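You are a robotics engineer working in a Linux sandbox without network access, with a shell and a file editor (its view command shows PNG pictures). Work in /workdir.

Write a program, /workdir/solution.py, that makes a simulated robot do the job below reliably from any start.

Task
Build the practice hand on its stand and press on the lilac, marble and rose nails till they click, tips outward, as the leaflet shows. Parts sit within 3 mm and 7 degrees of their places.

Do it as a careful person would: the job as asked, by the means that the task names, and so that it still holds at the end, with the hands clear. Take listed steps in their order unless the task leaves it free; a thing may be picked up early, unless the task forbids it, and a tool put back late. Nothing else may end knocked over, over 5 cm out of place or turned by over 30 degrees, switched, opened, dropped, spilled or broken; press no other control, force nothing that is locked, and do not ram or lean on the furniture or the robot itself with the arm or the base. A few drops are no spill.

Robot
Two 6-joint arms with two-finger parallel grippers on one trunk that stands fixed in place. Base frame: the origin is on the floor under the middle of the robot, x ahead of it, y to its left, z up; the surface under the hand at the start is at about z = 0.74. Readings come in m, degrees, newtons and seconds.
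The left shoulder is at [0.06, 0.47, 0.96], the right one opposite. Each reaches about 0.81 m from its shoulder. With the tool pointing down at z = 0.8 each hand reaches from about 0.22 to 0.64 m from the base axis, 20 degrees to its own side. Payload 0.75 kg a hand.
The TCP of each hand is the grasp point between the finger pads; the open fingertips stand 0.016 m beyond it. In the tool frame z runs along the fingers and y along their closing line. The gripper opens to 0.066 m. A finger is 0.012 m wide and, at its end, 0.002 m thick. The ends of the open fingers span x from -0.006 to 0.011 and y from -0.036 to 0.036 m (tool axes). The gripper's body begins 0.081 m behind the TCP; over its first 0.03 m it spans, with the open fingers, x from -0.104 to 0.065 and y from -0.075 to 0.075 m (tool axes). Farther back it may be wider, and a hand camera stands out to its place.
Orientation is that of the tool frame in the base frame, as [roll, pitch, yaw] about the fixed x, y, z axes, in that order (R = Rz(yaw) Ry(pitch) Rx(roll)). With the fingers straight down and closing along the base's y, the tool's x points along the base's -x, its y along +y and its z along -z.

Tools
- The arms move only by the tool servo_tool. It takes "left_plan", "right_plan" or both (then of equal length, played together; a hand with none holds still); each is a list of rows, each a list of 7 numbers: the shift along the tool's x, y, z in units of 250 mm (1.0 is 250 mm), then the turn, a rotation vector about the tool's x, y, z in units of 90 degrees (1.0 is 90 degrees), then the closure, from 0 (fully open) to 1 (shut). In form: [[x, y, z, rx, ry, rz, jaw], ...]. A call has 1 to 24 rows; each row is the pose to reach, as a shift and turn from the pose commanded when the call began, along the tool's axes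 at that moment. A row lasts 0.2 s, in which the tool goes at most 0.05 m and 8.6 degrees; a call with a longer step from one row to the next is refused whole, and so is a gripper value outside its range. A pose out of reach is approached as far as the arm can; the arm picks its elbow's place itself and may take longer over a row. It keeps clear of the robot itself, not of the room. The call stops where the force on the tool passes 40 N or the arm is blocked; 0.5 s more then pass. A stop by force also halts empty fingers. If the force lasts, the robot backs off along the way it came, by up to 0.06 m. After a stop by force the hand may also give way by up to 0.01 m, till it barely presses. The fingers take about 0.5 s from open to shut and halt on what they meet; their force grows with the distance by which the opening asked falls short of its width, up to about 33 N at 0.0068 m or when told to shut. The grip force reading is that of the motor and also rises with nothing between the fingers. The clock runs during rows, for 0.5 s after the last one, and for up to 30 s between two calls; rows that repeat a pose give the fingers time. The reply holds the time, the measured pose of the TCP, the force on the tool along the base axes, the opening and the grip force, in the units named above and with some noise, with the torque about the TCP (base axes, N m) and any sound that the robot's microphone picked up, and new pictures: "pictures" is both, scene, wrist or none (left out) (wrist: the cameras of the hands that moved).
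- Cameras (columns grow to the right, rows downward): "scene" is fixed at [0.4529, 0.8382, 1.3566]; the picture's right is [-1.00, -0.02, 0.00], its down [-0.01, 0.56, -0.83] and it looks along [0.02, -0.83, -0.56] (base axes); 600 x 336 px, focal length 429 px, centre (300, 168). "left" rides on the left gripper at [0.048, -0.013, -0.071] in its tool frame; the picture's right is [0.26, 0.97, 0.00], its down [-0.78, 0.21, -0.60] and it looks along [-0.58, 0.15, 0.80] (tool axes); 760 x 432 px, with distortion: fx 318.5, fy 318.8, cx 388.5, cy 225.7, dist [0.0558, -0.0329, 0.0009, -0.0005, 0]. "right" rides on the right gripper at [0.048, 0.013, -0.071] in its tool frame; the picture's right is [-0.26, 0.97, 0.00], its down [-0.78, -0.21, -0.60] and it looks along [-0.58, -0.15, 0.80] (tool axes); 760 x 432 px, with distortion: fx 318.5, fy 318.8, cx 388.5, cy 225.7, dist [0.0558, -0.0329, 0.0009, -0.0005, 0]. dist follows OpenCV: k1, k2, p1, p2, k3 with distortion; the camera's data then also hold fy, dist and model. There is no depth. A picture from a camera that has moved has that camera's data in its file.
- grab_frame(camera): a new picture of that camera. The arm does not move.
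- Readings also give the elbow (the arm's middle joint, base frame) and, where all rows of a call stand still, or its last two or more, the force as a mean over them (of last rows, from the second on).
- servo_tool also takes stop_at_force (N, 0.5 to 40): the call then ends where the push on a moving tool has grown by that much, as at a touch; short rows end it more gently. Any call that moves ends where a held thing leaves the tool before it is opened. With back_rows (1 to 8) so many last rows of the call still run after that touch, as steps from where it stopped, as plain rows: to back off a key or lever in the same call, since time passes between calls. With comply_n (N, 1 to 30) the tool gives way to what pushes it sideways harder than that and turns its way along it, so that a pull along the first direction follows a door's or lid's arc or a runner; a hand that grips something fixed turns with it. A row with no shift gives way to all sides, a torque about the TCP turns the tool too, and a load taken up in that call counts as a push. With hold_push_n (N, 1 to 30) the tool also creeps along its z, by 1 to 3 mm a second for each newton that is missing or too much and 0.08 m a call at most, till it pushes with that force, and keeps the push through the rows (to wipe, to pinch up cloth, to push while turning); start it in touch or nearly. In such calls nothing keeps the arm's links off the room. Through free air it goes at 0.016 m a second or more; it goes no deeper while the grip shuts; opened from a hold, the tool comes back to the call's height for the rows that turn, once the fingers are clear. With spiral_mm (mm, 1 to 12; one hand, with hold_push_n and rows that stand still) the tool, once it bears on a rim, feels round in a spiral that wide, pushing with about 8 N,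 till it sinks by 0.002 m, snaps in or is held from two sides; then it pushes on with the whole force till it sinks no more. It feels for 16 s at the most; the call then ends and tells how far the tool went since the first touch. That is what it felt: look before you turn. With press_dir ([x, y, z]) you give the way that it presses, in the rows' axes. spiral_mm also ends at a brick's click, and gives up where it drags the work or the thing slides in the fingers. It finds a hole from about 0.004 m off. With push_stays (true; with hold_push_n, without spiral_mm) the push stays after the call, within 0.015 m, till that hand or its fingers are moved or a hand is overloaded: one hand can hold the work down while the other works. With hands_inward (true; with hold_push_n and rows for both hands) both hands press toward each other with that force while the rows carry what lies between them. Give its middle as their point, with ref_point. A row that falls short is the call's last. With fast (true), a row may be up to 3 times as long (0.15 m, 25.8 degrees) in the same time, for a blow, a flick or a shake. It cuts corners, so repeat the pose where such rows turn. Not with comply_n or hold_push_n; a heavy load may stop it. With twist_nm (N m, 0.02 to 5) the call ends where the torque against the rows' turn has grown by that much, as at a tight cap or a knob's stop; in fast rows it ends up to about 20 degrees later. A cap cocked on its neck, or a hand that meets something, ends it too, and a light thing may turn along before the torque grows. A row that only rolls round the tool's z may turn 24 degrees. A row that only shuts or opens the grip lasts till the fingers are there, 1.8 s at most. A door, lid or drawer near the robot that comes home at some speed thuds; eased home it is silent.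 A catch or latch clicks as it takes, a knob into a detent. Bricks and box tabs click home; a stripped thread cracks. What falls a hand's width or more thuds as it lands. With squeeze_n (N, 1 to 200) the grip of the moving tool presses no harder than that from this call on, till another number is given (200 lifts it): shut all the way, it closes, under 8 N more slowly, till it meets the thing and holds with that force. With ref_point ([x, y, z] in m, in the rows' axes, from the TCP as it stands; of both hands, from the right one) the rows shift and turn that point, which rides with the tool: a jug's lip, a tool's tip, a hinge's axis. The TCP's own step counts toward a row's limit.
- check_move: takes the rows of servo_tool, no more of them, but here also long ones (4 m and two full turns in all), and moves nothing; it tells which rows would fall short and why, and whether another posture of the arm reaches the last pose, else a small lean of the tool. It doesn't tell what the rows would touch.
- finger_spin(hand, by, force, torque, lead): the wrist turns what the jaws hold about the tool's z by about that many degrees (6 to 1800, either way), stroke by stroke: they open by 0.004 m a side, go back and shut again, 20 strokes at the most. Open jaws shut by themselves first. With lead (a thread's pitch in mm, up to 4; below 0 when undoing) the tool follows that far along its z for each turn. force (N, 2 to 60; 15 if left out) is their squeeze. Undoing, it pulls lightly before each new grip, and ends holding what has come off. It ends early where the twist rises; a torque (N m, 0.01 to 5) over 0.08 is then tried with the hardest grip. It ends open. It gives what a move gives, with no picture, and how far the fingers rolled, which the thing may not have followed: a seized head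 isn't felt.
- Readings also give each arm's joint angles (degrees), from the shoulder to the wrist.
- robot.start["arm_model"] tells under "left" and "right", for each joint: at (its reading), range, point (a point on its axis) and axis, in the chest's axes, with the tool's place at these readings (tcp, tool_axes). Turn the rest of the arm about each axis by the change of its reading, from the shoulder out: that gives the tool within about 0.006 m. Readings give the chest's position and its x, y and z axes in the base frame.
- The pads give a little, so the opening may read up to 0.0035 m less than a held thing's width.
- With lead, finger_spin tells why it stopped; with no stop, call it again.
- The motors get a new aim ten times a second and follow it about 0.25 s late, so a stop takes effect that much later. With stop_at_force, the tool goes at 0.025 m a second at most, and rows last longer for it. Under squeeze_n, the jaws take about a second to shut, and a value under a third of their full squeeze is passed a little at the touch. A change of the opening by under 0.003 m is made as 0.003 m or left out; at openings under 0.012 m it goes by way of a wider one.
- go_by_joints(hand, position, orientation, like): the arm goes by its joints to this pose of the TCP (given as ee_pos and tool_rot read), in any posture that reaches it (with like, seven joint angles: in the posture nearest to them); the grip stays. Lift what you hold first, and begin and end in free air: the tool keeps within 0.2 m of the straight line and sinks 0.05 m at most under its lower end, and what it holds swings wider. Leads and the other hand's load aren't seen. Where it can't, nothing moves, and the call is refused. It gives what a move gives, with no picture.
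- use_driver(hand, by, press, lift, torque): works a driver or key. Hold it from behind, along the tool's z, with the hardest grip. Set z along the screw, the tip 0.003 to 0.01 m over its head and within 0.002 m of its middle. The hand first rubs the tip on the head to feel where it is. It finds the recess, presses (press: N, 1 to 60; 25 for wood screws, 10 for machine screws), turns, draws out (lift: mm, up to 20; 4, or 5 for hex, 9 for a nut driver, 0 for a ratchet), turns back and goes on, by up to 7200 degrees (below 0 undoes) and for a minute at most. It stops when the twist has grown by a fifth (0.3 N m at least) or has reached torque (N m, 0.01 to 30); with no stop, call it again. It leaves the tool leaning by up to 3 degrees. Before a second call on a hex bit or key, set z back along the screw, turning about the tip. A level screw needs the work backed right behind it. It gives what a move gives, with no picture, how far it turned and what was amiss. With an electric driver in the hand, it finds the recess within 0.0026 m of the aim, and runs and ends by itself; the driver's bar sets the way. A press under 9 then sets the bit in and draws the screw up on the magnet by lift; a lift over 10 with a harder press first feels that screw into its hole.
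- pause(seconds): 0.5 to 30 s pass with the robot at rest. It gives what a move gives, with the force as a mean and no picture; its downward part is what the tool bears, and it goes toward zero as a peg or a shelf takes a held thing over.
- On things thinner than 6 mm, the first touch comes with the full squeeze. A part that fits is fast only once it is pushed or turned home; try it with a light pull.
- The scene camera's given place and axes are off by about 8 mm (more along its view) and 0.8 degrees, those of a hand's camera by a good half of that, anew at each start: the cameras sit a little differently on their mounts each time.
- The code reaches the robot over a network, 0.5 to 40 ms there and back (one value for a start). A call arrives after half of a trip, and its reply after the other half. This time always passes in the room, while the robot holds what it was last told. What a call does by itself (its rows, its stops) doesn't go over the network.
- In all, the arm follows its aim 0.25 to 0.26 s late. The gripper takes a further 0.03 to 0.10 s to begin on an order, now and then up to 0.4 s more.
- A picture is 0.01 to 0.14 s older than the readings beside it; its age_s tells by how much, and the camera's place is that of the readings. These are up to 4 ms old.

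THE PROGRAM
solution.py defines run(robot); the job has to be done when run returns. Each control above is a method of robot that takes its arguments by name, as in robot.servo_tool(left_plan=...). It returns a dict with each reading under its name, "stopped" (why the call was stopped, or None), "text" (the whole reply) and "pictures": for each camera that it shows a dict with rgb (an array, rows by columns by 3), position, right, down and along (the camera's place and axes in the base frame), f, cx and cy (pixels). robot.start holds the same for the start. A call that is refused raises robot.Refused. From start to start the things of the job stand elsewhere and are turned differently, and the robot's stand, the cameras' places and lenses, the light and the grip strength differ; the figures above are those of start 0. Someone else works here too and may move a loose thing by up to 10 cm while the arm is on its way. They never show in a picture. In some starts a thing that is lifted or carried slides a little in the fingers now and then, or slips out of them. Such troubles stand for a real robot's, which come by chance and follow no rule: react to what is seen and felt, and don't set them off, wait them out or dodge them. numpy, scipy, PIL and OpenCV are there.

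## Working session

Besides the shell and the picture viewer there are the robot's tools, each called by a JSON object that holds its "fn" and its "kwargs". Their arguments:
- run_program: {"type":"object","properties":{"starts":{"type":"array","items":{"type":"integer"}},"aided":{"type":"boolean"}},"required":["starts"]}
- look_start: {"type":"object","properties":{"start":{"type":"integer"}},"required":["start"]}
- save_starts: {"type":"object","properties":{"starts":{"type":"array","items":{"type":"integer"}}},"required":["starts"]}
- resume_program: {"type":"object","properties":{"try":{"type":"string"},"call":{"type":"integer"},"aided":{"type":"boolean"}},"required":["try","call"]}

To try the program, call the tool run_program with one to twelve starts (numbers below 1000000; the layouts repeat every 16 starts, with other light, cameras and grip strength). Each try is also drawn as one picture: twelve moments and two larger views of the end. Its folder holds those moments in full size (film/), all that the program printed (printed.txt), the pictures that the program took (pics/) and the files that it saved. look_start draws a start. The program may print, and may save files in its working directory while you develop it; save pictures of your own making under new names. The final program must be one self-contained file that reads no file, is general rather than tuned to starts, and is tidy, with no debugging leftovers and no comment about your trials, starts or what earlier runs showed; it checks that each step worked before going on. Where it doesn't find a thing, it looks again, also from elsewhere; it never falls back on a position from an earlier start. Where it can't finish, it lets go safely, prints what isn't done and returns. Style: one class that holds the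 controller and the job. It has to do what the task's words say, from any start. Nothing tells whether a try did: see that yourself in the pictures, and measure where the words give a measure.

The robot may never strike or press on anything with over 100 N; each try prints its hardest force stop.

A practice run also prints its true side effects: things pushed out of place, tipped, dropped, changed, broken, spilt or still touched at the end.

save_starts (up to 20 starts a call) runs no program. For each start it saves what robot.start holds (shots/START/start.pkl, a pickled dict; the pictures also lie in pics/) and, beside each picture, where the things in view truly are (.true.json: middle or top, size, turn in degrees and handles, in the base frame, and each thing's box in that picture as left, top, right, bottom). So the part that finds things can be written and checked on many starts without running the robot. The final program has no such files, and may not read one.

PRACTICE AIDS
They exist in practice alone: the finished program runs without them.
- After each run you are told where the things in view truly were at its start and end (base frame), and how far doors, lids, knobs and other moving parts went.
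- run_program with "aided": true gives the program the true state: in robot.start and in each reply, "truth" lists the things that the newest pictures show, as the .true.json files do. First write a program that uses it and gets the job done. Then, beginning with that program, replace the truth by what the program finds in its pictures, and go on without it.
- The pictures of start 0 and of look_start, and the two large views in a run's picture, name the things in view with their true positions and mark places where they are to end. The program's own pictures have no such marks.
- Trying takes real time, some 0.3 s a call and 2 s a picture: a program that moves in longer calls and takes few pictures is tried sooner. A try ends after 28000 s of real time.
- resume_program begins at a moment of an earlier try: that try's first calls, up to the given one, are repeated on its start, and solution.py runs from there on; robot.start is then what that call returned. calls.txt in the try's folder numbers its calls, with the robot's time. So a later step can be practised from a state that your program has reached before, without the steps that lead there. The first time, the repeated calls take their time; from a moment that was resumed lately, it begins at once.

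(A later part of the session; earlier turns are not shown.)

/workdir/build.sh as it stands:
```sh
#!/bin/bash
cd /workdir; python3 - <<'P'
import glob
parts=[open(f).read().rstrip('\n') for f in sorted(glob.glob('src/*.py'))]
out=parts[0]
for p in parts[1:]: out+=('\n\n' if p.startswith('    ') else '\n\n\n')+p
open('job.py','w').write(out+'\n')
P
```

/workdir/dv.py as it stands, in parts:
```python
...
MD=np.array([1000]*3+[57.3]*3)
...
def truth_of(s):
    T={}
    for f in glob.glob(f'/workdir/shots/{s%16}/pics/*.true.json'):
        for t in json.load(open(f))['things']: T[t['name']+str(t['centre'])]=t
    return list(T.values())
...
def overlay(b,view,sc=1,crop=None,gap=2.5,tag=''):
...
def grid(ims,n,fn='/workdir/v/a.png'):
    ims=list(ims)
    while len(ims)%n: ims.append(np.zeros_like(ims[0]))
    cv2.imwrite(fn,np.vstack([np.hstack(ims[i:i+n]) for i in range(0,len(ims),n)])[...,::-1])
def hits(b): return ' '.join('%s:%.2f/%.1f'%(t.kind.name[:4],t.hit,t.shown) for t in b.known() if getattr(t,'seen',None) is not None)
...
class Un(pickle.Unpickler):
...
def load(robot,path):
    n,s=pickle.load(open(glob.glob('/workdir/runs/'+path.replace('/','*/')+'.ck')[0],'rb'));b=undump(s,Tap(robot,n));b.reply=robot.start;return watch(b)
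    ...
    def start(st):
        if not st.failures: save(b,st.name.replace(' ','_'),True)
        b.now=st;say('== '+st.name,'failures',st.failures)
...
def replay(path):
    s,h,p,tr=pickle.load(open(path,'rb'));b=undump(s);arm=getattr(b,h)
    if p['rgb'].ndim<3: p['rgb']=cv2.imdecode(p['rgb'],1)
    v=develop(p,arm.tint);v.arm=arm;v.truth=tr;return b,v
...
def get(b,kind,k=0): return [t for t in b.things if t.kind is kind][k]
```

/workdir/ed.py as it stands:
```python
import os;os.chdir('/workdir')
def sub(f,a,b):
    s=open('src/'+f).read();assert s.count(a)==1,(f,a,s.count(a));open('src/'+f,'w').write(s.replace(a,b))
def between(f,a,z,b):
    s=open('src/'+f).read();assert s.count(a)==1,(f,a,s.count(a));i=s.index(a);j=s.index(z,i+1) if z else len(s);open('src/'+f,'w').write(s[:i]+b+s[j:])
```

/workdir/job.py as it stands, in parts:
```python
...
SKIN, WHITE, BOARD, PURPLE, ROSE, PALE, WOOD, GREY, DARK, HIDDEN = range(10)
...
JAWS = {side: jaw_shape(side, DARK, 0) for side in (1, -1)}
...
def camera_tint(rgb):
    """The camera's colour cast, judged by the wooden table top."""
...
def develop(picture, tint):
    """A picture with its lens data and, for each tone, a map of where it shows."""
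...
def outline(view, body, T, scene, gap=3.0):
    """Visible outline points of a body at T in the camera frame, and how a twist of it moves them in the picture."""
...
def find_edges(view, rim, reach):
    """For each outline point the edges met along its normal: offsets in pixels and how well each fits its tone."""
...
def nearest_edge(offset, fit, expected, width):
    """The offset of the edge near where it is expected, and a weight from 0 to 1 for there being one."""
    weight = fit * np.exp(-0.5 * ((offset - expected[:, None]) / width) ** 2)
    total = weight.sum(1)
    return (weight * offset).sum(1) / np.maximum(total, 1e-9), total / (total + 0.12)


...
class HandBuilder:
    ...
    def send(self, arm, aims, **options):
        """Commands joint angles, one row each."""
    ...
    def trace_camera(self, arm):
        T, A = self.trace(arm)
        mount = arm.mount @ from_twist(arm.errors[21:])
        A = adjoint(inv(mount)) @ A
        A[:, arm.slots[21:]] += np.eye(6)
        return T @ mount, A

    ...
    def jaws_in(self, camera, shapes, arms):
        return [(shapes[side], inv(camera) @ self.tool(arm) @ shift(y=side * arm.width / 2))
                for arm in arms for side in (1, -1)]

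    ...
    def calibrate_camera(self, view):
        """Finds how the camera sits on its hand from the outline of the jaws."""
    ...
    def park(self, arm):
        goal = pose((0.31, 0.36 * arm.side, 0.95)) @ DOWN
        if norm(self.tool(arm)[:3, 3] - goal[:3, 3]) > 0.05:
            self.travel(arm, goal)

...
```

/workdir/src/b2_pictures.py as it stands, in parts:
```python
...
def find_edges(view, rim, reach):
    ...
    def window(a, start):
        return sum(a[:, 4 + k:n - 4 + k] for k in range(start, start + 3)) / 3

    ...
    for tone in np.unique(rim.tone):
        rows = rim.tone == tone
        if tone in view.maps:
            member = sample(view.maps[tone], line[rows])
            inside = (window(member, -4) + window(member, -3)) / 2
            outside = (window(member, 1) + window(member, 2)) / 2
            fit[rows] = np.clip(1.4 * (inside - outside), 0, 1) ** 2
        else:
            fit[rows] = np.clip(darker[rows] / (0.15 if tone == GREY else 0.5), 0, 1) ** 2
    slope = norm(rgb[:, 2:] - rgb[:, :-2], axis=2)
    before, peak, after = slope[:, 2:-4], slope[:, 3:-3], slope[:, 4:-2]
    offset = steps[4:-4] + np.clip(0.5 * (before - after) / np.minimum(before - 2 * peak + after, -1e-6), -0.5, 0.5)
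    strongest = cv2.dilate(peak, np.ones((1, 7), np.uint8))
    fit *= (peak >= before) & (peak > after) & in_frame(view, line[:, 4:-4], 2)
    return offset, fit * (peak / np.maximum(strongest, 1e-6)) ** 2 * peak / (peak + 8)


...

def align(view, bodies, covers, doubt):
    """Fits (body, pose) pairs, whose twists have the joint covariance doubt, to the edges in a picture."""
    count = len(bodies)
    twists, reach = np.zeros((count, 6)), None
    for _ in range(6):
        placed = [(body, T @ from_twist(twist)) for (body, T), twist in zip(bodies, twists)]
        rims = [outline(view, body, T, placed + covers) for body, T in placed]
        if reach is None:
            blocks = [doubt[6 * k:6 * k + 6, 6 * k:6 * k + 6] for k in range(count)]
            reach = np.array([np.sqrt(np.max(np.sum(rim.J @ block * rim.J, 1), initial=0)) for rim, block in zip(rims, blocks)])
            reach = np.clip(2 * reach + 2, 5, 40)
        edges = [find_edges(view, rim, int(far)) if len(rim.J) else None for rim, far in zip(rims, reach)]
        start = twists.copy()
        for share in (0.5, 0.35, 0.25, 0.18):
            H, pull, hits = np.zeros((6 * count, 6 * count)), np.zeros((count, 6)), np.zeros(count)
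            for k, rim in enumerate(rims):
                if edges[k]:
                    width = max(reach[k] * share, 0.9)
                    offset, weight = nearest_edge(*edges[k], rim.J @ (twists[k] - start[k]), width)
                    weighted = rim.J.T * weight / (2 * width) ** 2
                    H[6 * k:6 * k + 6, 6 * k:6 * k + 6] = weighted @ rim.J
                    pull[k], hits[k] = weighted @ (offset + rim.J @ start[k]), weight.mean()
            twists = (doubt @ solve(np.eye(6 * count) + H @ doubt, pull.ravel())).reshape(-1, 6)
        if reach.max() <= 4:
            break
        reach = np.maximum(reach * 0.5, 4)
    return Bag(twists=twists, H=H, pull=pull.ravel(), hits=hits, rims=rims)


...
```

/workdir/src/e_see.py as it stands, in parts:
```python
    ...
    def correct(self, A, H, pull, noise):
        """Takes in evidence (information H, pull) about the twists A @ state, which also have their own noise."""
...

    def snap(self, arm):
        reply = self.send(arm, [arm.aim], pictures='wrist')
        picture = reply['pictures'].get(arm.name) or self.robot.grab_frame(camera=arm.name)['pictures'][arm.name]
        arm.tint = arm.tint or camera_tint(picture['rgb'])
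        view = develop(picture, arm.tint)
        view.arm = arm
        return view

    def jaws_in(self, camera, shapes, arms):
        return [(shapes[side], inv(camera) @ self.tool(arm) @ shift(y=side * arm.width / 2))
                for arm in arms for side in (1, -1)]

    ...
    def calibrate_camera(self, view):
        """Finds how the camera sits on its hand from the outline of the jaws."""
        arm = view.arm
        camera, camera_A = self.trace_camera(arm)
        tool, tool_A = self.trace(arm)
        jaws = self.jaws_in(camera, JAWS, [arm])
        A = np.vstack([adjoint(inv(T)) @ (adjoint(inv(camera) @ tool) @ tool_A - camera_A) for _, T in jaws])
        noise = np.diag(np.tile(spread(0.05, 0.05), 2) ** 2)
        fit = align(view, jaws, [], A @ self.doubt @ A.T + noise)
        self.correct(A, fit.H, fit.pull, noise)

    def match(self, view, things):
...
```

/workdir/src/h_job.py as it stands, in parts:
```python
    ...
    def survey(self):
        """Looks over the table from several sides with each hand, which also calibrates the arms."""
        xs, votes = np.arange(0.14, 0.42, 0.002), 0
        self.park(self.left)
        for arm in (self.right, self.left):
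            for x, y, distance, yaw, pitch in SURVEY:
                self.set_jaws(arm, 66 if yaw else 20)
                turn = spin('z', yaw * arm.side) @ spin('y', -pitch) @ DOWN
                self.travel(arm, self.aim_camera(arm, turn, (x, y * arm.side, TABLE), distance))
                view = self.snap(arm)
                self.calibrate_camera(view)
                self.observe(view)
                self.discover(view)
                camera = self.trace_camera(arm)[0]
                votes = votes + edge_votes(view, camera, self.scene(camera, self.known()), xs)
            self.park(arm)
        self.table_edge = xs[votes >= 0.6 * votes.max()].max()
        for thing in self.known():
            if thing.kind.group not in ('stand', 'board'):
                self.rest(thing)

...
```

View /workdir/v/a.png

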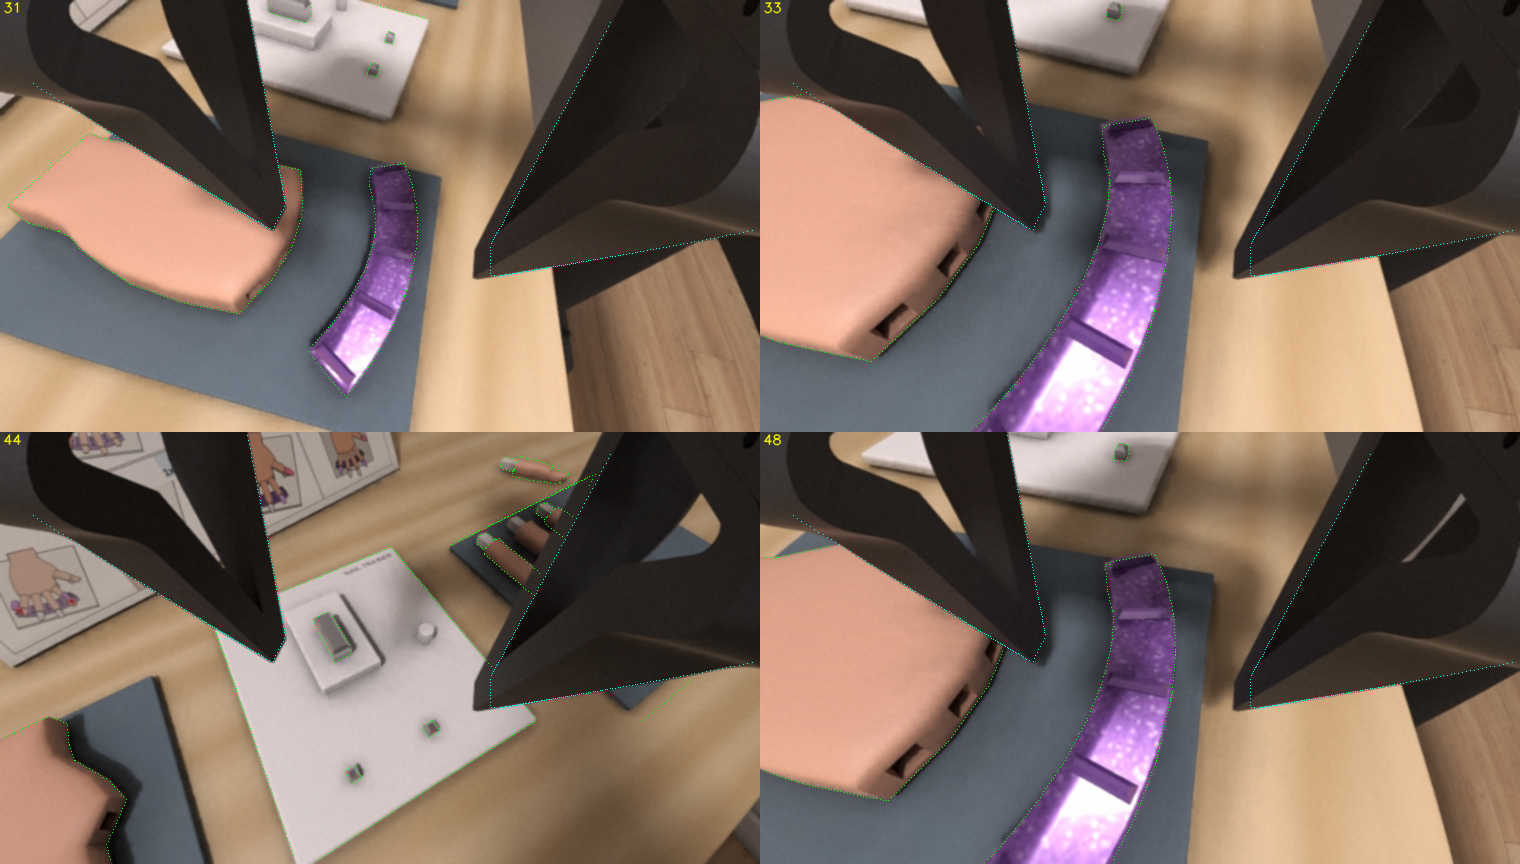

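View /workdir/runs/030_start15/film.png

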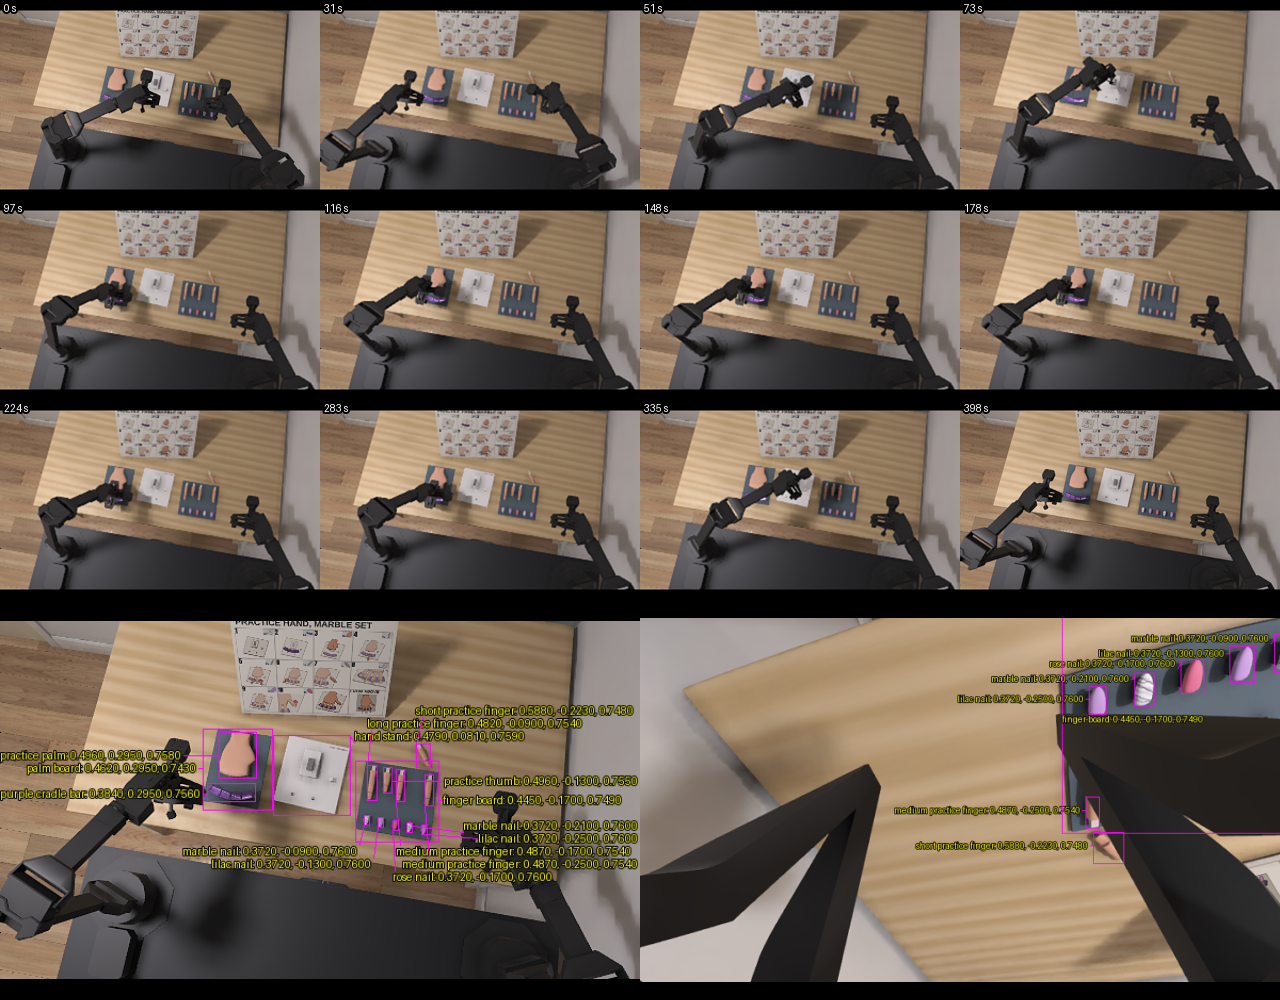

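```bash
cd /workdir; cat > an30.py <<'E'
from dv import *
ims=[]
for f in sorted(glob.glob('runs/030*/s*.pkl'))[:11]:
    b,v=replay(f)
    if int(f[-8:-4])<30: b.calibrate_camera(v)
    print(f[-8:-4],v.arm.name,v.arm.width,v.arm.errors[21:]*MD,np.sqrt(np.diag(b.doubt))[v.arm.slots[21:]]*MD, v.arm.errors[6:12]*MD)
    ims.append(overlay(b,v,.66,tag=f[-8:-4]))
grid(ims,3)
E
python3 an30.py
```

```text
0003 right 66.0 [ 2.1  4.   3.4 -0.5 -0.2  0.2] [0.3 0.2 0.2 0.1 0.2 0.1] [-0. -0.  0.  0.  0. -0.]
0006 right 19.8 [ 2.1  4.1  3.4 -0.5 -0.2  0.2] [0.2 0.1 0.2 0.1 0.1 0.1] [-0.1  0.  -0.1 -0.   0.   0. ]
0009 right 65.60000000000001 [ 2.1  4.1  3.4 -0.5 -0.2  0.2] [0.2 0.1 0.1 0.1 0.1 0. ] [-0.6 -0.2 -0.1 -0.1  0.   0. ]
0011 right 65.60000000000001 [ 2.1  4.1  3.4 -0.5 -0.2  0.3] [0.1 0.1 0.1 0.1 0.1 0. ] [-0.5  0.1 -0.2 -0.   0.   0. ]
0014 right 65.60000000000001 [ 2.1  4.1  3.4 -0.5 -0.2  0.2] [0.1 0.1 0.1 0.1 0.1 0. ] [ 0.5  0.4  0.5 -0.1  0.1  0. ]
0017 left 66.0 [ 5.6 -4.  -0.   0.3 -1.4  1.1] [0.4 0.2 0.2 0.1 0.2 0.1] [ 0. -0. -0.  0. -0. -0.]
0020 left 20.2 [ 5.  -4.1  0.2  0.3 -1.1  1.1] [0.3 0.2 0.2 0.1 0.2 0.1] [ 1.   0.   0.   0.  -0.2  0. ]
0023 left 65.8 [ 5.4 -4.   0.1  0.4 -1.3  1.1] [0.3 0.1 0.2 0.1 0.2 0.1] [ 1.  -1.4 -1.   0.1 -0.   0. ]
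0025 left 65.8 [ 5.6 -4.   0.   0.3 -1.4  1.1] [0.2 0.1 0.1 0.1 0.1 0. ] [ 1.9 -2.5 -1.3  0.1  0.1  0. ]
0028 left 65.8 [ 5.7 -3.9 -0.   0.4 -1.4  1.1] [0.2 0.1 0.1 0.1 0.1 0. ] [ 1.  -3.6 -1.7 -0.1 -0.1  0. ]
0031 left 65.8 [ 5.7 -3.9 -0.   0.4 -1.4  1.1] [0.2 0.1 0.1 0.1 0.1 0. ] [ 0.8 -3.4 -2.  -0.2  0.1  0. ]
```

View /workdir/v/a.png

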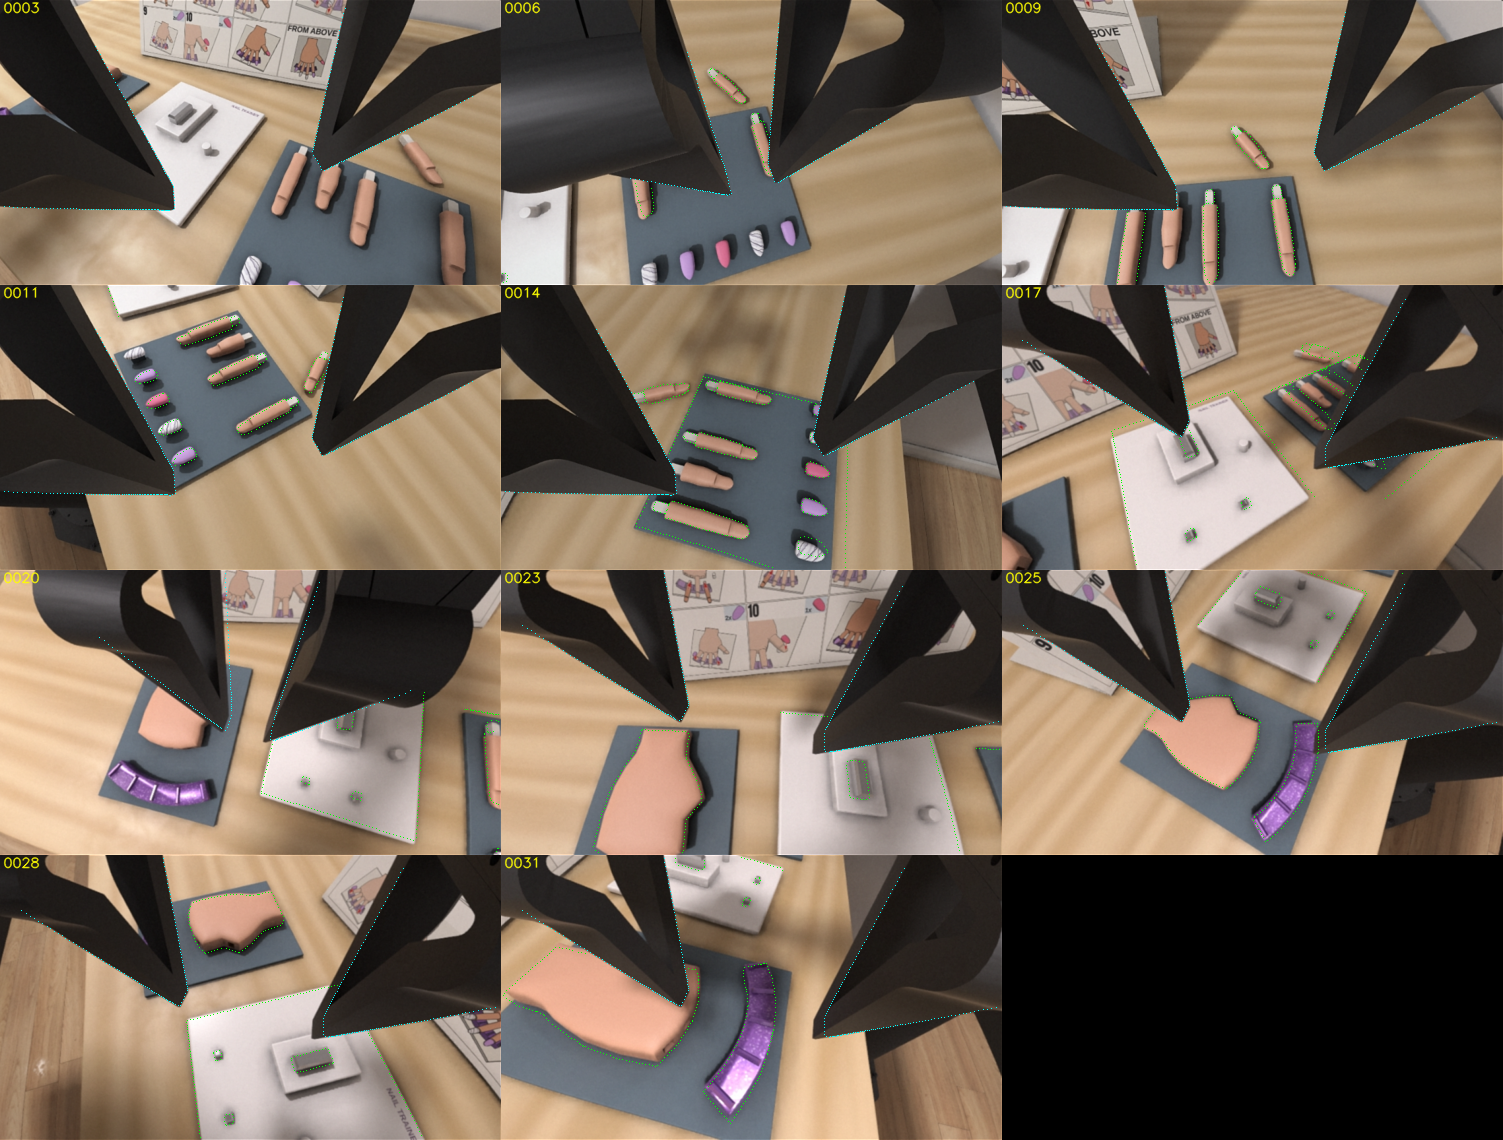

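{"fn": "save_starts", "kwargs": {"starts": [1000,1001,1002,1003,1004,1005,1006,1007,1008,1009,1010,1011,1012,1013,1014,1015,1016,1017,1018,1019]}}

```text
shots/1000: start.pkl, pics/000_scene.true.json, pics/000_right.true.json, pics/000_left.true.json
shots/1001: start.pkl, pics/000_scene.true.json, pics/000_right.true.json, pics/000_left.true.json
shots/1002: start.pkl, pics/000_scene.true.json, pics/000_right.true.json, pics/000_left.true.json
shots/1003: start.pkl, pics/000_scene.true.json, pics/000_right.true.json, pics/000_left.true.json
shots/1004: start.pkl, pics/000_scene.true.json, pics/000_right.true.json, pics/000_left.true.json
shots/1005: start.pkl, pics/000_scene.true.json, pics/000_right.true.json, pics/000_left.true.json
shots/1006: start.pkl, pics/000_scene.true.json, pics/000_right.true.json, pics/000_left.true.json
shots/1007: start.pkl, pics/000_scene.true.json, pics/000_right.true.json, pics/000_left.true.json
shots/1008: start.pkl, pics/000_scene.true.json, pics/000_right.true.json, pics/000_left.true.json
shots/1009: start.pkl, pics/000_scene.true.json, pics/000_right.true.json, pics/000_left.true.json
shots/1010: start.pkl, pics/000_scene.true.json, pics/000_right.true.json, pics/000_left.true.json
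shots/1011: start.pkl, pics/000_scene.true.json, pics/000_right.true.json, pics/000_left.true.json
shots/1012: start.pkl, pics/000_scene.true.json, pics/000_right.true.json, pics/000_left.true.json
shots/1013: start.pkl, pics/000_scene.true.json, pics/000_right.true.json, pics/000_left.true.json
shots/1014: start.pkl, pics/000_scene.true.json, pics/000_right.true.json, pics/000_left.true.json
shots/1015: start.pkl, pics/000_scene.true.json, pics/000_right.true.json, pics/000_left.true.json
shots/1016: start.pkl, pics/000_scene.true.json, pics/000_right.true.json, pics/000_left.true.json
shots/1017: start.pkl, pics/000_scene.true.json, pics/000_right.true.json, pics/000_left.true.json
shots/1018: start.pkl, pics/000_scene.true.json, pics/000_right.true.json, pics/000_left.true.json
shots/1019: start.pkl, pics/000_scene.true.json, pics/000_right.true.json, pics/000_left.true.json
```

```bash
cd /workdir; ls shots | tr '\n' ' '; cat > an31.py <<'E'
from dv import *
# jaw calibration on all saved start pictures
ims=[];R=[]
for d in sorted(glob.glob('shots/*'),key=lambda d:int(d.split('/')[1])):
    st=pickle.load(open(d+'/start.pkl','rb'))
    b=HandBuilder(Bag(start=st));o=d[6:].ljust(5)
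    for arm in b.arms:
        p=st['pictures'][arm.name];v=develop(p,camera_tint(p['rgb']));v.arm=arm
        b.calibrate_camera(v)
        cam=b.trace_camera(arm)[0];jaws=b.jaws_in(cam,JAWS,[arm]);h=[]
        for body,T in jaws:
            r=outline(v,body,T,jaws);h.append(nearest_edge(*find_edges(v,r,4),np.zeros(len(r.J)),1.0)[1].mean())
        o+=' %s %s %.2f %.2f |'%(arm.name[0],arm.errors[21:]*MD,*h);R.append((min(h),overlay(b,v,.66,tag=d+arm.name)))
    print(o)
R.sort(key=lambda r:r[0]);grid([r[1] for r in R[:9]],3)
E
python3 an31.py
```

```text
0 1 10 1000 1001 1002 1003 1004 1005 1006 1007 1008 1009 1010 1011 1012 1013 1014 1015 1016 1017 1018 1019 11 12 13 14 15 2 3 4 5 6 7 8 9 0     l [-3.1  0.5  1.1 -0.2  0.2  0.1] 0.84 0.82 | r [-0.8 -2.3 -4.3  0.2  0.1  0.1] 0.88 0.89 |
1     l [-8.3 -1.7  1.2  0.3 -0.1  0.3] 0.88 0.88 | r [-1.1  0.9 -4.2 -0.3  0.2  0.6] 0.82 0.89 |
2     l [-2.2 -0.7 -3.1  0.2  0.1  0.2] 0.88 0.88 | r [-1.5  4.4 -8.1 -0.1 -0.1 -0. ] 0.78 0.89 |
3     l [-3.3 -0.8 -2.6 -0.1 -0.1 -0.5] 0.89 0.89 | r [ 1.5  2.2  2.2 -0.2 -0.2  0.5] 0.88 0.89 |
4     l [-1.  -0.5 -0.6 -0.1 -0.  -0. ] 0.89 0.87 | r [ -2.5  -1.7 -10.7   0.3  -0.3   0.1] 0.83 0.88 |
5     l [-2.4  1.9  2.8 -0.3  0.1 -0.2] 0.89 0.87 | r [  0.    5.4 -10.6  -0.1  -0.1  -0.2] 0.83 0.89 |
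6     l [ 0.5 -1.4 -6.4 -0.4  0.5  0.2] 0.89 0.87 | r [ 4.5 -0.1  3.5  0.1 -0.3  0.3] 0.80 0.89 |
7     l [-1.3  0.3  0.8  0.4  0.2  0. ] 0.89 0.88 | r [ 1.5  3.4 -4.  -0.5  0.1 -0.1] 0.88 0.88 |
8     l [-1.7  3.2 -4.8 -0.1  0.1 -0.3] 0.89 0.88 | r [-4.6  2.8  1.3  0.1  0.1  0.2] 0.88 0.89 |
9     l [ 1.5  3.1  5.2 -0.4  0.1 -0.4] 0.88 0.87 | r [-6.8 -3.6  1.5 -0.1  0.1  0.4] 0.88 0.89 |
10    l [-3.   2.1  2.1  0.   0.1 -0.3] 0.89 0.85 | r [-5.1 -7.   7.   0.5  0.1 -0.4] 0.89 0.87 |
11    l [ 0.3 -0.   1.4  0.5  0.1  0.1] 0.89 0.88 | r [  3.3  -2.5 -10.8   0.1   0.1   0.7] 0.88 0.89 |
12    l [ 1.1  2.6 -4.6  0.4  0.2 -0.1] 0.84 0.85 | r [ 4.2  0.3 -0.9 -0.6 -0.4 -0. ] 0.88 0.89 |
13    l [ -2.8   4.7 -11.   -0.4  -0.3  -0. ] 0.83 0.86 | r [ 1.1  0.4 -1.8 -0.3 -0.   0.2] 0.88 0.89 |
14    l [ -0.2   6.2 -10.   -0.3   0.   -0.2] 0.82 0.88 | r [-1.9  2.4  7.9  0.1  0.2  0.1] 0.88 0.88 |
15    l [ 1.  -2.4 -7.7  0.3 -0.   0. ] 0.84 0.88 | r [ 2.1  4.   3.4 -0.5 -0.2  0.3] 0.81 0.89 |
1000  l [ 0.3  3.1  2.4 -0.5  0.3 -0. ] 0.89 0.88 | r [-1.5 -2.4  3.4 -0.4  0.2  0. ] 0.88 0.88 |
1001  l [-2.4 -0.3 -1.1  0.2 -0.  -0.2] 0.86 0.87 | r [-2.5 -0.1 -4.5  0.4 -0.   0.1] 0.86 0.89 |
1002  l [ 1.7  5.8  4.3 -0.2 -0.3  0. ] 0.89 0.84 | r [ 2.6 -1.6  0.   0.5 -0.4  0. ] 0.88 0.89 |
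1003  l [-1.8 -0.4  9.5 -0.4  0.1  0.4] 0.88 0.86 | r [-0.8  1.9  7.6  0.1  0.5 -0.1] 0.88 0.89 |
1004  l [ 1.8 -7.5  5.1 -0.1 -0.3 -0.3] 0.89 0.87 | r [-4.7  3.1 -0.6 -0.1  0.3  0.1] 0.88 0.89 |
1005  l [ 1.3  3.3 12.9  0.1  0.   0.3] 0.85 0.88 | r [-2.2  1.5 -1.1 -0.3 -0.4  0.2] 0.88 0.89 |
1006  l [-1.5 -0.5 -2.6 -0.1  0.5 -0. ] 0.89 0.88 | r [ 3.6 -6.2 -0.5  0.   0.4  0.3] 0.89 0.88 |
1007  l [ 3.4  2.8 -6.8  0.1  0.2 -0.1] 0.86 0.87 | r [ 3.5 -0.5 -0.4 -0.1  0.1 -0.2] 0.82 0.89 |
1008  l [ 3.4  1.9  8.4 -0.  -0.3  0.1] 0.82 0.79 | r [ 5.6  1.7  3.1 -0.2  0.   0.2] 0.72 0.88 |
1009  l [ 2.2 -7.2 -1.7  0.3 -0.1 -0.5] 0.88 0.88 | r [-0.6 -5.9 -3.4  0.2 -0.2  0.2] 0.88 0.89 |
1010  l [-2.  -1.3  7.4 -0.2  0.   0. ] 0.88 0.86 | r [-2.   2.2 -4.8 -0.1  0.1  0.2] 0.84 0.89 |
1011  l [-4.3  0.2 10.6 -0.3  0.   0. ] 0.89 0.88 | r [ 1.5  4.5  3.8 -0.3  0.3  0. ] 0.81 0.89 |
1012  l [ 4.2 -2.1 -1.3  0.1  0.2  0.4] 0.88 0.88 | r [ 2.9  1.8  0.1 -0.7 -0.1 -0. ] 0.85 0.89 |
1013  l [-3.2  3.1 -5.6  0.4  0.2  0.6] 0.84 0.88 | r [-2.9 -2.5  5.2  0.   0.  -0.1] 0.88 0.89 |
1014  l [-1.7  0.5  3.4 -0.4  0.1  0.3] 0.89 0.88 | r [ 2.5  2.9  1.4 -0.1 -0.3 -0.4] 0.88 0.88 |
1015  l [-0.6  5.  -7.2 -0.4  0.4  0.2] 0.88 0.87 | r [ 2.6 -1.  -2.6  0.1 -0.2 -0.4] 0.88 0.89 |
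1016  l [2.8 0.8 3.5 0.  0.4 0.3] 0.89 0.88 | r [-2.5  4.1 -9.5  0.   0.2 -0.1] 0.86 0.89 |
1017  l [ 1.  -0.7 -2.4 -0.2 -0.3 -0.4] 0.87 0.84 | r [ 2.3  1.   1.3 -0.2 -0.  -0. ] 0.88 0.89 |
1018  l [-0.  -1.5 -5.9 -0.   0.4  0.4] 0.89 0.86 | r [ 0.2 -0.9  3.1 -0.1  0.  -0.3] 0.89 0.89 |
1019  l [-3.5  0.6 10.3  0.   0.2  0.2] 0.89 0.88 | r [ 1.1  2.  -7.1  0.1  0.  -0.4] 0.84 0.89 |
```

View /workdir/v/a.png

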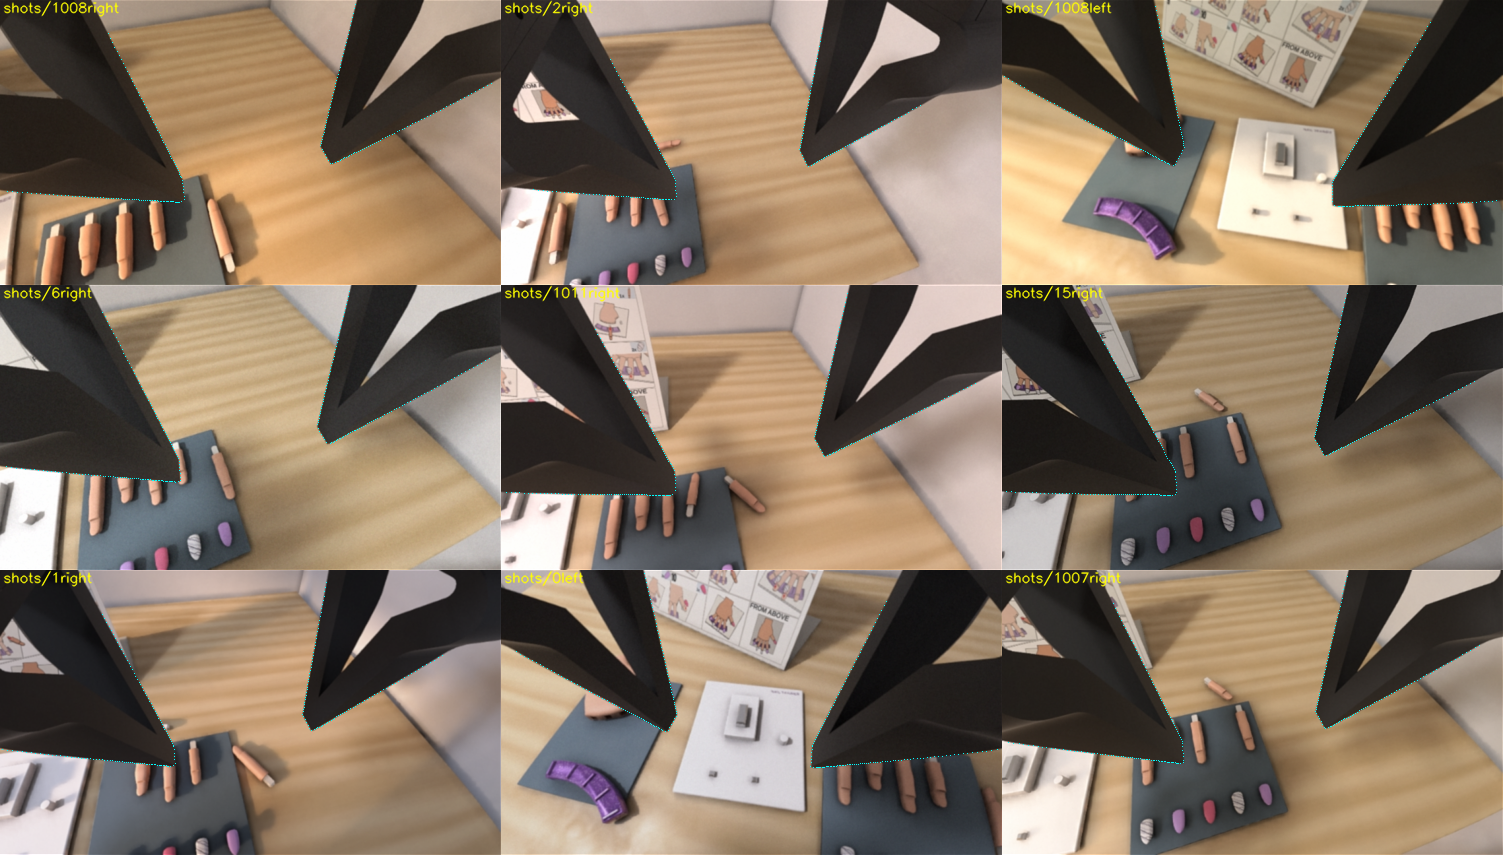

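```bash
cd /workdir; cat > e1.py <<'E'
from ed import *
sub('b2_pictures.py','def align(view, bodies, covers, doubt):','def align(view, bodies, covers, doubt, seed=0.0):')
sub('b2_pictures.py','twists, reach = np.zeros((count, 6)), None','twists, reach = (np.zeros(6 * count) + seed).reshape(-1, 6), None')
between('e_see.py','    def snap(self, arm):','    def jaws_in','''    def snap(self, arm):
        reply = self.send(arm, [arm.aim], pictures='wrist')
        return self.view_of(arm, reply['pictures'].get(arm.name) or self.robot.grab_frame(camera=arm.name)['pictures'][arm.name])

    def view_of(self, arm, picture):
        arm.tint = arm.tint or camera_tint(picture['rgb'])
        view = develop(picture, arm.tint)
        view.arm = arm
        return view

''')
sub('e_see.py','''        fit = align(view, jaws, [], A @ self.doubt @ A.T + noise)
        self.correct(A, fit.H, fit.pull, noise)
''','''        place = arm.slots[21:24]
        seeds = 1.2 * A[:, place] * np.sqrt(self.doubt[place, place])
        fits = [align(view, jaws, [], A @ self.doubt @ A.T + noise, seed) for seed in (0.0, *seeds.T, *-seeds.T)]
        fit = max(fits, key=lambda fit: fit.hits.min())
        if fit.hits.min() > 0.65:
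            self.correct(A, fit.H, fit.pull, noise)
''')
sub('h_job.py','''        self.park(self.left)
        for arm in (self.right, self.left):
''','''        self.park(self.left)
        for arm in (self.right, self.left):
''')
sub('h_job.py','''        xs, votes = np.arange(0.14, 0.42, 0.002), 0
''','''        xs, votes = np.arange(0.14, 0.42, 0.002), 0
        for arm in self.arms:
            self.calibrate_camera(self.view_of(arm, self.robot.start['pictures'][arm.name]))
''')
E
python3 e1.py; ./build.sh; cat > an32.py <<'E'
from dv import *
for f in ('0017','0003'):
    b,v=replay('runs/030_start15/s%s.pkl'%f);t=time.time()
    b.calibrate_camera(v);print(v.arm.errors[21:]*MD,time.time()-t)
E
python3 an32.py; cat an27.py | head -60; python3 - <<'E'
import sys;sys.path.insert(0,'/workdir')
from dv import *
for s in range(16):
    T=truth_of(s);print(s,' '.join('%s(%.3f,%.3f,%.0f)'%(t['name'][:6],*t['centre'][:2],t['yaw']) for t in T if 'board' in t['name'] or 'stand' in t['name'] or 'leaf' in t['name']))
print(truth_of(15)[0])
E
```

```text
[ 5.6 -4.  -0.   0.3 -1.4  1.1] 0.2676689624786377
[ 2.1  4.   3.4 -0.5 -0.2  0.2] 0.33698081970214844
from dv import *
def fresh(s):
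    b=HandBuilder(Bag(start=pickle.load(open(f'shots/{s}/start.pkl','rb'))))
    T=[x for x in truth_of(s) if 'nail' not in x['name']];used=[];B=[x for x in T if x['name']=='finger board'][0]['centre']
    T+=[dict(name=n+' nail',centre=[B[0]-.073,B[1]+.08-.04*k,.7608],yaw=-90,tilt=0) for k,n in enumerate(('marble','lilac','rose','marble','lilac'))]
    for t in b.things:
        c=[x for x in T if x['name']==NAMES.get(t.kind.name,t.kind.name) and not any(x is u for u in used)]
        x=c[0];used.append(x);t.T=pose(x['centre'])@spin('z',x['yaw'])@spin('y',90 if x['tilt']==90 else 0)@pose(-t.kind.body.centre)
        if t.kind.group in('board','stand'): t.T[2,3]=.74
    b.table_edge=B[0]-.19;b.leaflet=b.stand.T[:2,3]+(.12,.03);return b
def lean(T): return np.degrees(np.arccos(-T[2,2]))
if __name__=='__main__':
  for s in map(int,sys.argv[1:]):
    b=fresh(s);o=[];t0=time.time();mv=b.best_stand_shift();b.stand.T=pose(mv)@b.stand.T
    for st in b.work():
        w=''
        for _ in range(3):
            t,p=min(((t,b.plan(st,t)) for t in b.find(st.kind)),key=lambda x:x[1].cost)
            if np.isinf(p.cost): w+='XX';break
            w+='%s%d:%.0f'%(p.arm.name[0].upper(),lean(b.where(t)@p.hold),p.cost)
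            if p.put is None: break
            T=p.put@inv(p.hold);c=apply(T,t.kind.body.centre)
            if abs(T[2,0])>.3: T=T@spin('y',-np.degrees(np.arctan2(-T[2,0],T[2,2])))
            t.T=T;w+='>(%d,%d,%d|%d)>'%(c[0]*1e3,c[1]*1e3,c[2]*1e3-740,heading(T))
        if st.kind.group=='nail' and p.cost<np.inf:
            h=b.plan_hold(b.other(p.arm),[above(b.seat_of(st),m)@p.hold for m in (0,30)]);w+='h%.0f'%h.cost
        t.T=st.seat;t.parent=st.on.thing;st.thing=t;st.done=True;o.append(w)
    print(s,mv[:2]*1e3,' '.join(o),'%.0fs'%(time.time()-t0),flush=True)
0 hand s(0.452,0.057,-85) finger(0.395,-0.170,-90) palm b(0.416,0.277,-89)
1 hand s(0.483,0.049,-92) finger(0.445,-0.170,-90) palm b(0.460,0.275,-90)
2 hand s(0.550,0.071,-92) finger(0.495,-0.170,-90) palm b(0.520,0.303,-108)
3 hand s(0.476,0.068,-87) finger(0.395,-0.170,-90) palm b(0.410,0.275,-90) leafle(0.708,0.040,-91)
4 hand s(0.533,0.052,-87) finger(0.495,-0.170,-90) palm b(0.511,0.281,-87)
5 hand s(0.472,0.054,-84) palm b(0.394,0.269,-96) finger(0.395,-0.170,-90) leafle(0.748,0.085,-105)
6 hand s(0.487,0.004,-88) finger(0.445,-0.220,-90) palm b(0.449,0.218,-90)
7 hand s(0.456,0.076,-84) palm b(0.425,0.283,-87) finger(0.395,-0.170,-90) leafle(0.748,0.166,-80)
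8 hand s(0.479,0.049,-87) finger(0.395,-0.170,-90) palm b(0.427,0.248,-89)
9 hand s(0.499,0.011,-82) finger(0.445,-0.220,-90) palm b(0.425,0.225,-97)
10 hand s(0.443,0.072,-90) finger(0.395,-0.170,-90) palm b(0.410,0.275,-90) leafle(0.741,0.114,-98)
11 hand s(0.519,0.012,-95) finger(0.445,-0.220,-90) palm b(0.413,0.238,-81)
12 hand s(0.522,0.018,86) palm b(0.441,0.219,-87) finger(0.445,-0.220,-90)
13 hand s(0.488,0.000,-94) finger(0.445,-0.220,-90) palm b(0.465,0.251,-88)
14 hand s(0.509,0.003,-85) palm b(0.438,0.224,-105) finger(0.445,-0.220,-90)
15 hand s(0.479,0.081,-93) finger(0.445,-0.170,-90) palm b(0.448,0.303,-90) leafle(0.752,0.121,-82)
{'name': 'hand stand', 'centre': [0.479, 0.081, 0.759], 'size': [0.18, 0.2, 0.038], 'yaw': -93.0, 'tilt': 0, 'foot_top_z': [0.74, 0.778], 'box': [262, 79, 445, 262]}
```

```bash
cd /workdir; cat > an32.py <<'E'
from dv import *
b,v=replay('runs/030_start15/s0017.pkl')
al=job.align
def al2(*a):
    f=al(*a);print(f.hits,f.twists[0]*MD);return f
job.align=al2
np.set_printoptions(precision=2)
b.calibrate_camera(v);print(v.arm.errors[21:]*MD)
im=np.clip(v.rgb,0,255)[::-1,::-1]
print(im[215,480:530].mean(1).round())
print(im[120,530:590].mean(1).round())
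cv2.imwrite('v/a.png',np.clip(im*3,0,255).astype(np.uint8)[...,::-1])
E
python3 an32.py
```

```text
[0.84 0.68] [-3.36 -2.5  -2.86 -0.5  -0.16 -1.71]
[0.84 0.68] [-3.36 -2.5  -2.86 -0.51 -0.16 -1.71]
[0.84 0.68] [-3.36 -2.5  -2.86 -0.5  -0.16 -1.71]
[0.84 0.68] [-3.36 -2.5  -2.86 -0.5  -0.16 -1.71]
[0.84 0.68] [-3.36 -2.5  -2.86 -0.51 -0.16 -1.71]
[0.84 0.68] [-3.36 -2.5  -2.86 -0.51 -0.16 -1.71]
[0.84 0.68] [-3.36 -2.5  -2.86 -0.5  -0.16 -1.71]
[ 5.58 -3.96 -0.05  0.29 -1.37  1.1 ]
[79. 84. 89. 94. 96. 96. 96. 97. 97. 97. 96. 90. 76. 62. 57. 55. 54. 54. 54. 54. 53. 53. 53. 52. 53. 50. 43. 32. 21. 17. 18. 18. 17. 16. 16. 17. 18. 21. 28. 37. 43. 45.
 47. 47. 47. 46. 46. 46. 45. 46.]
[141. 142. 142. 142. 142. 142. 141. 140. 142. 142. 128.  95.  63.  47.  46.  47.  46.  46.  46.  46.  45.  45.  44.  44.  44.  44.  44.  43.  40.  32.  23.  20.  20.
  19.  18.  18.  19.  20.  21.  20.  19.  20.  21.  21.  20.  19.  20.  21.  20.  19.  20.  20.  19.  19.  19.  20.  20.  20.  20.  20.]
```

View /workdir/v/a.png

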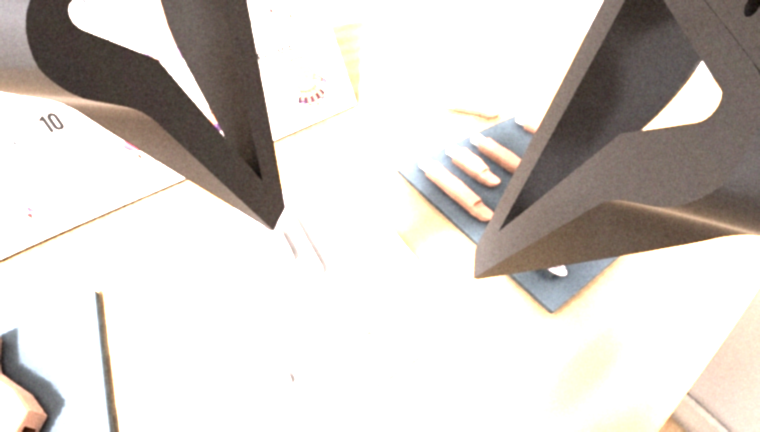

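```bash
cd /workdir; cat > e1.py <<'E'
from ed import *
sub('b2_pictures.py','def align(view, bodies, covers, doubt, seed=0.0):','def align(view, bodies, covers, doubt):')
sub('b2_pictures.py','twists, reach = (np.zeros(6 * count) + seed).reshape(-1, 6), None','twists, reach = np.zeros((count, 6)), None')
between('e_see.py','        place = arm.slots[21:24]','        if fit.hits.min() > 0.65','''        fit = align(view, jaws, [], A @ self.doubt @ A.T + noise)
''')
sub('e_see.py','fit.hits.min() > 0.65','fit.hits.min() > 0.5')
sub('b2_pictures.py','''        else:
            fit[rows] = np.clip(darker[rows] / (0.15 if tone == GREY else 0.5), 0, 1) ** 2
''','''        elif tone == DARK:
            fit[rows] = np.clip(darker[rows] / 0.5, 0, 1) ** 2 * expit((window(light[rows], 1) - 4.25) / 0.06)
        else:
            fit[rows] = np.clip(darker[rows] / 0.15, 0, 1) ** 2
''')
E
python3 e1.py; ./build.sh; python3 an32.py | head -2; python3 an31.py | awk 'NR%3==0 || /^15 /'; python3 an31.py | grep -oE '0\.[0-9]{2} 0\.[0-9]{2}' | tr ' ' '\n' | sort | head -5
```

```text
[0.88 0.54] [-6.76  0.82  4.41 -0.06 -0.21 -0.02]
[ 0.97 -2.44 -7.59  0.21 -0.02  0.01]
2     l [-2.2 -0.7 -3.1  0.2  0.1  0.2] 0.87 0.85 | r [-1.5  4.4 -8.1 -0.1 -0.1 -0. ] 0.77 0.89 |
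5     l [-2.4  1.9  2.8 -0.3  0.1 -0.2] 0.89 0.87 | r [  0.    5.4 -10.6  -0.1  -0.1  -0.2] 0.82 0.89 |
8     l [-1.7  3.2 -4.8 -0.1  0.1 -0.3] 0.89 0.87 | r [-4.6  2.8  1.3  0.1  0.1  0.2] 0.88 0.89 |
11    l [ 0.3 -0.   1.4  0.5  0.1  0.1] 0.88 0.88 | r [  3.3  -2.5 -10.8   0.1   0.1   0.7] 0.88 0.89 |
14    l [ -0.2   6.2 -10.   -0.3   0.   -0.2] 0.81 0.88 | r [-1.9  2.4  7.9  0.1  0.2  0.1] 0.88 0.88 |
15    l [ 1.  -2.4 -7.7  0.3 -0.   0. ] 0.83 0.86 | r [ 2.1  4.   3.4 -0.5 -0.2  0.2] 0.76 0.88 |
1001  l [-2.4 -0.3 -1.1  0.2 -0.  -0.2] 0.85 0.83 | r [-2.5 -0.1 -4.5  0.4 -0.   0.1] 0.85 0.89 |
1004  l [ 1.8 -7.5  5.1 -0.1 -0.3 -0.3] 0.89 0.84 | r [-4.7  3.1 -0.6 -0.1  0.3  0.1] 0.88 0.89 |
1007  l [ 3.4  2.8 -6.7  0.1  0.2 -0.1] 0.86 0.78 | r [ 3.5 -0.5 -0.4 -0.1  0.1 -0.2] 0.81 0.89 |
1010  l [-2.  -1.3  7.4 -0.2  0.   0. ] 0.86 0.83 | r [-2.   2.2 -4.8 -0.1  0.1  0.2] 0.84 0.89 |
1013  l [-3.2  3.1 -5.5  0.4  0.2  0.6] 0.83 0.88 | r [-3.  -2.5  5.2  0.   0.  -0.1] 0.88 0.89 |
1016  l [2.8 0.8 3.5 0.  0.4 0.3] 0.89 0.87 | r [-2.5  4.1 -9.5  0.   0.2 -0.1] 0.85 0.89 |
1019  l [-3.5  0.6 10.3  0.   0.2  0.2] 0.88 0.87 | r [ 1.1  2.  -7.1  0.1  0.  -0.4] 0.84 0.89 |
0.71
0.75
0.76
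0.77
0.78
```

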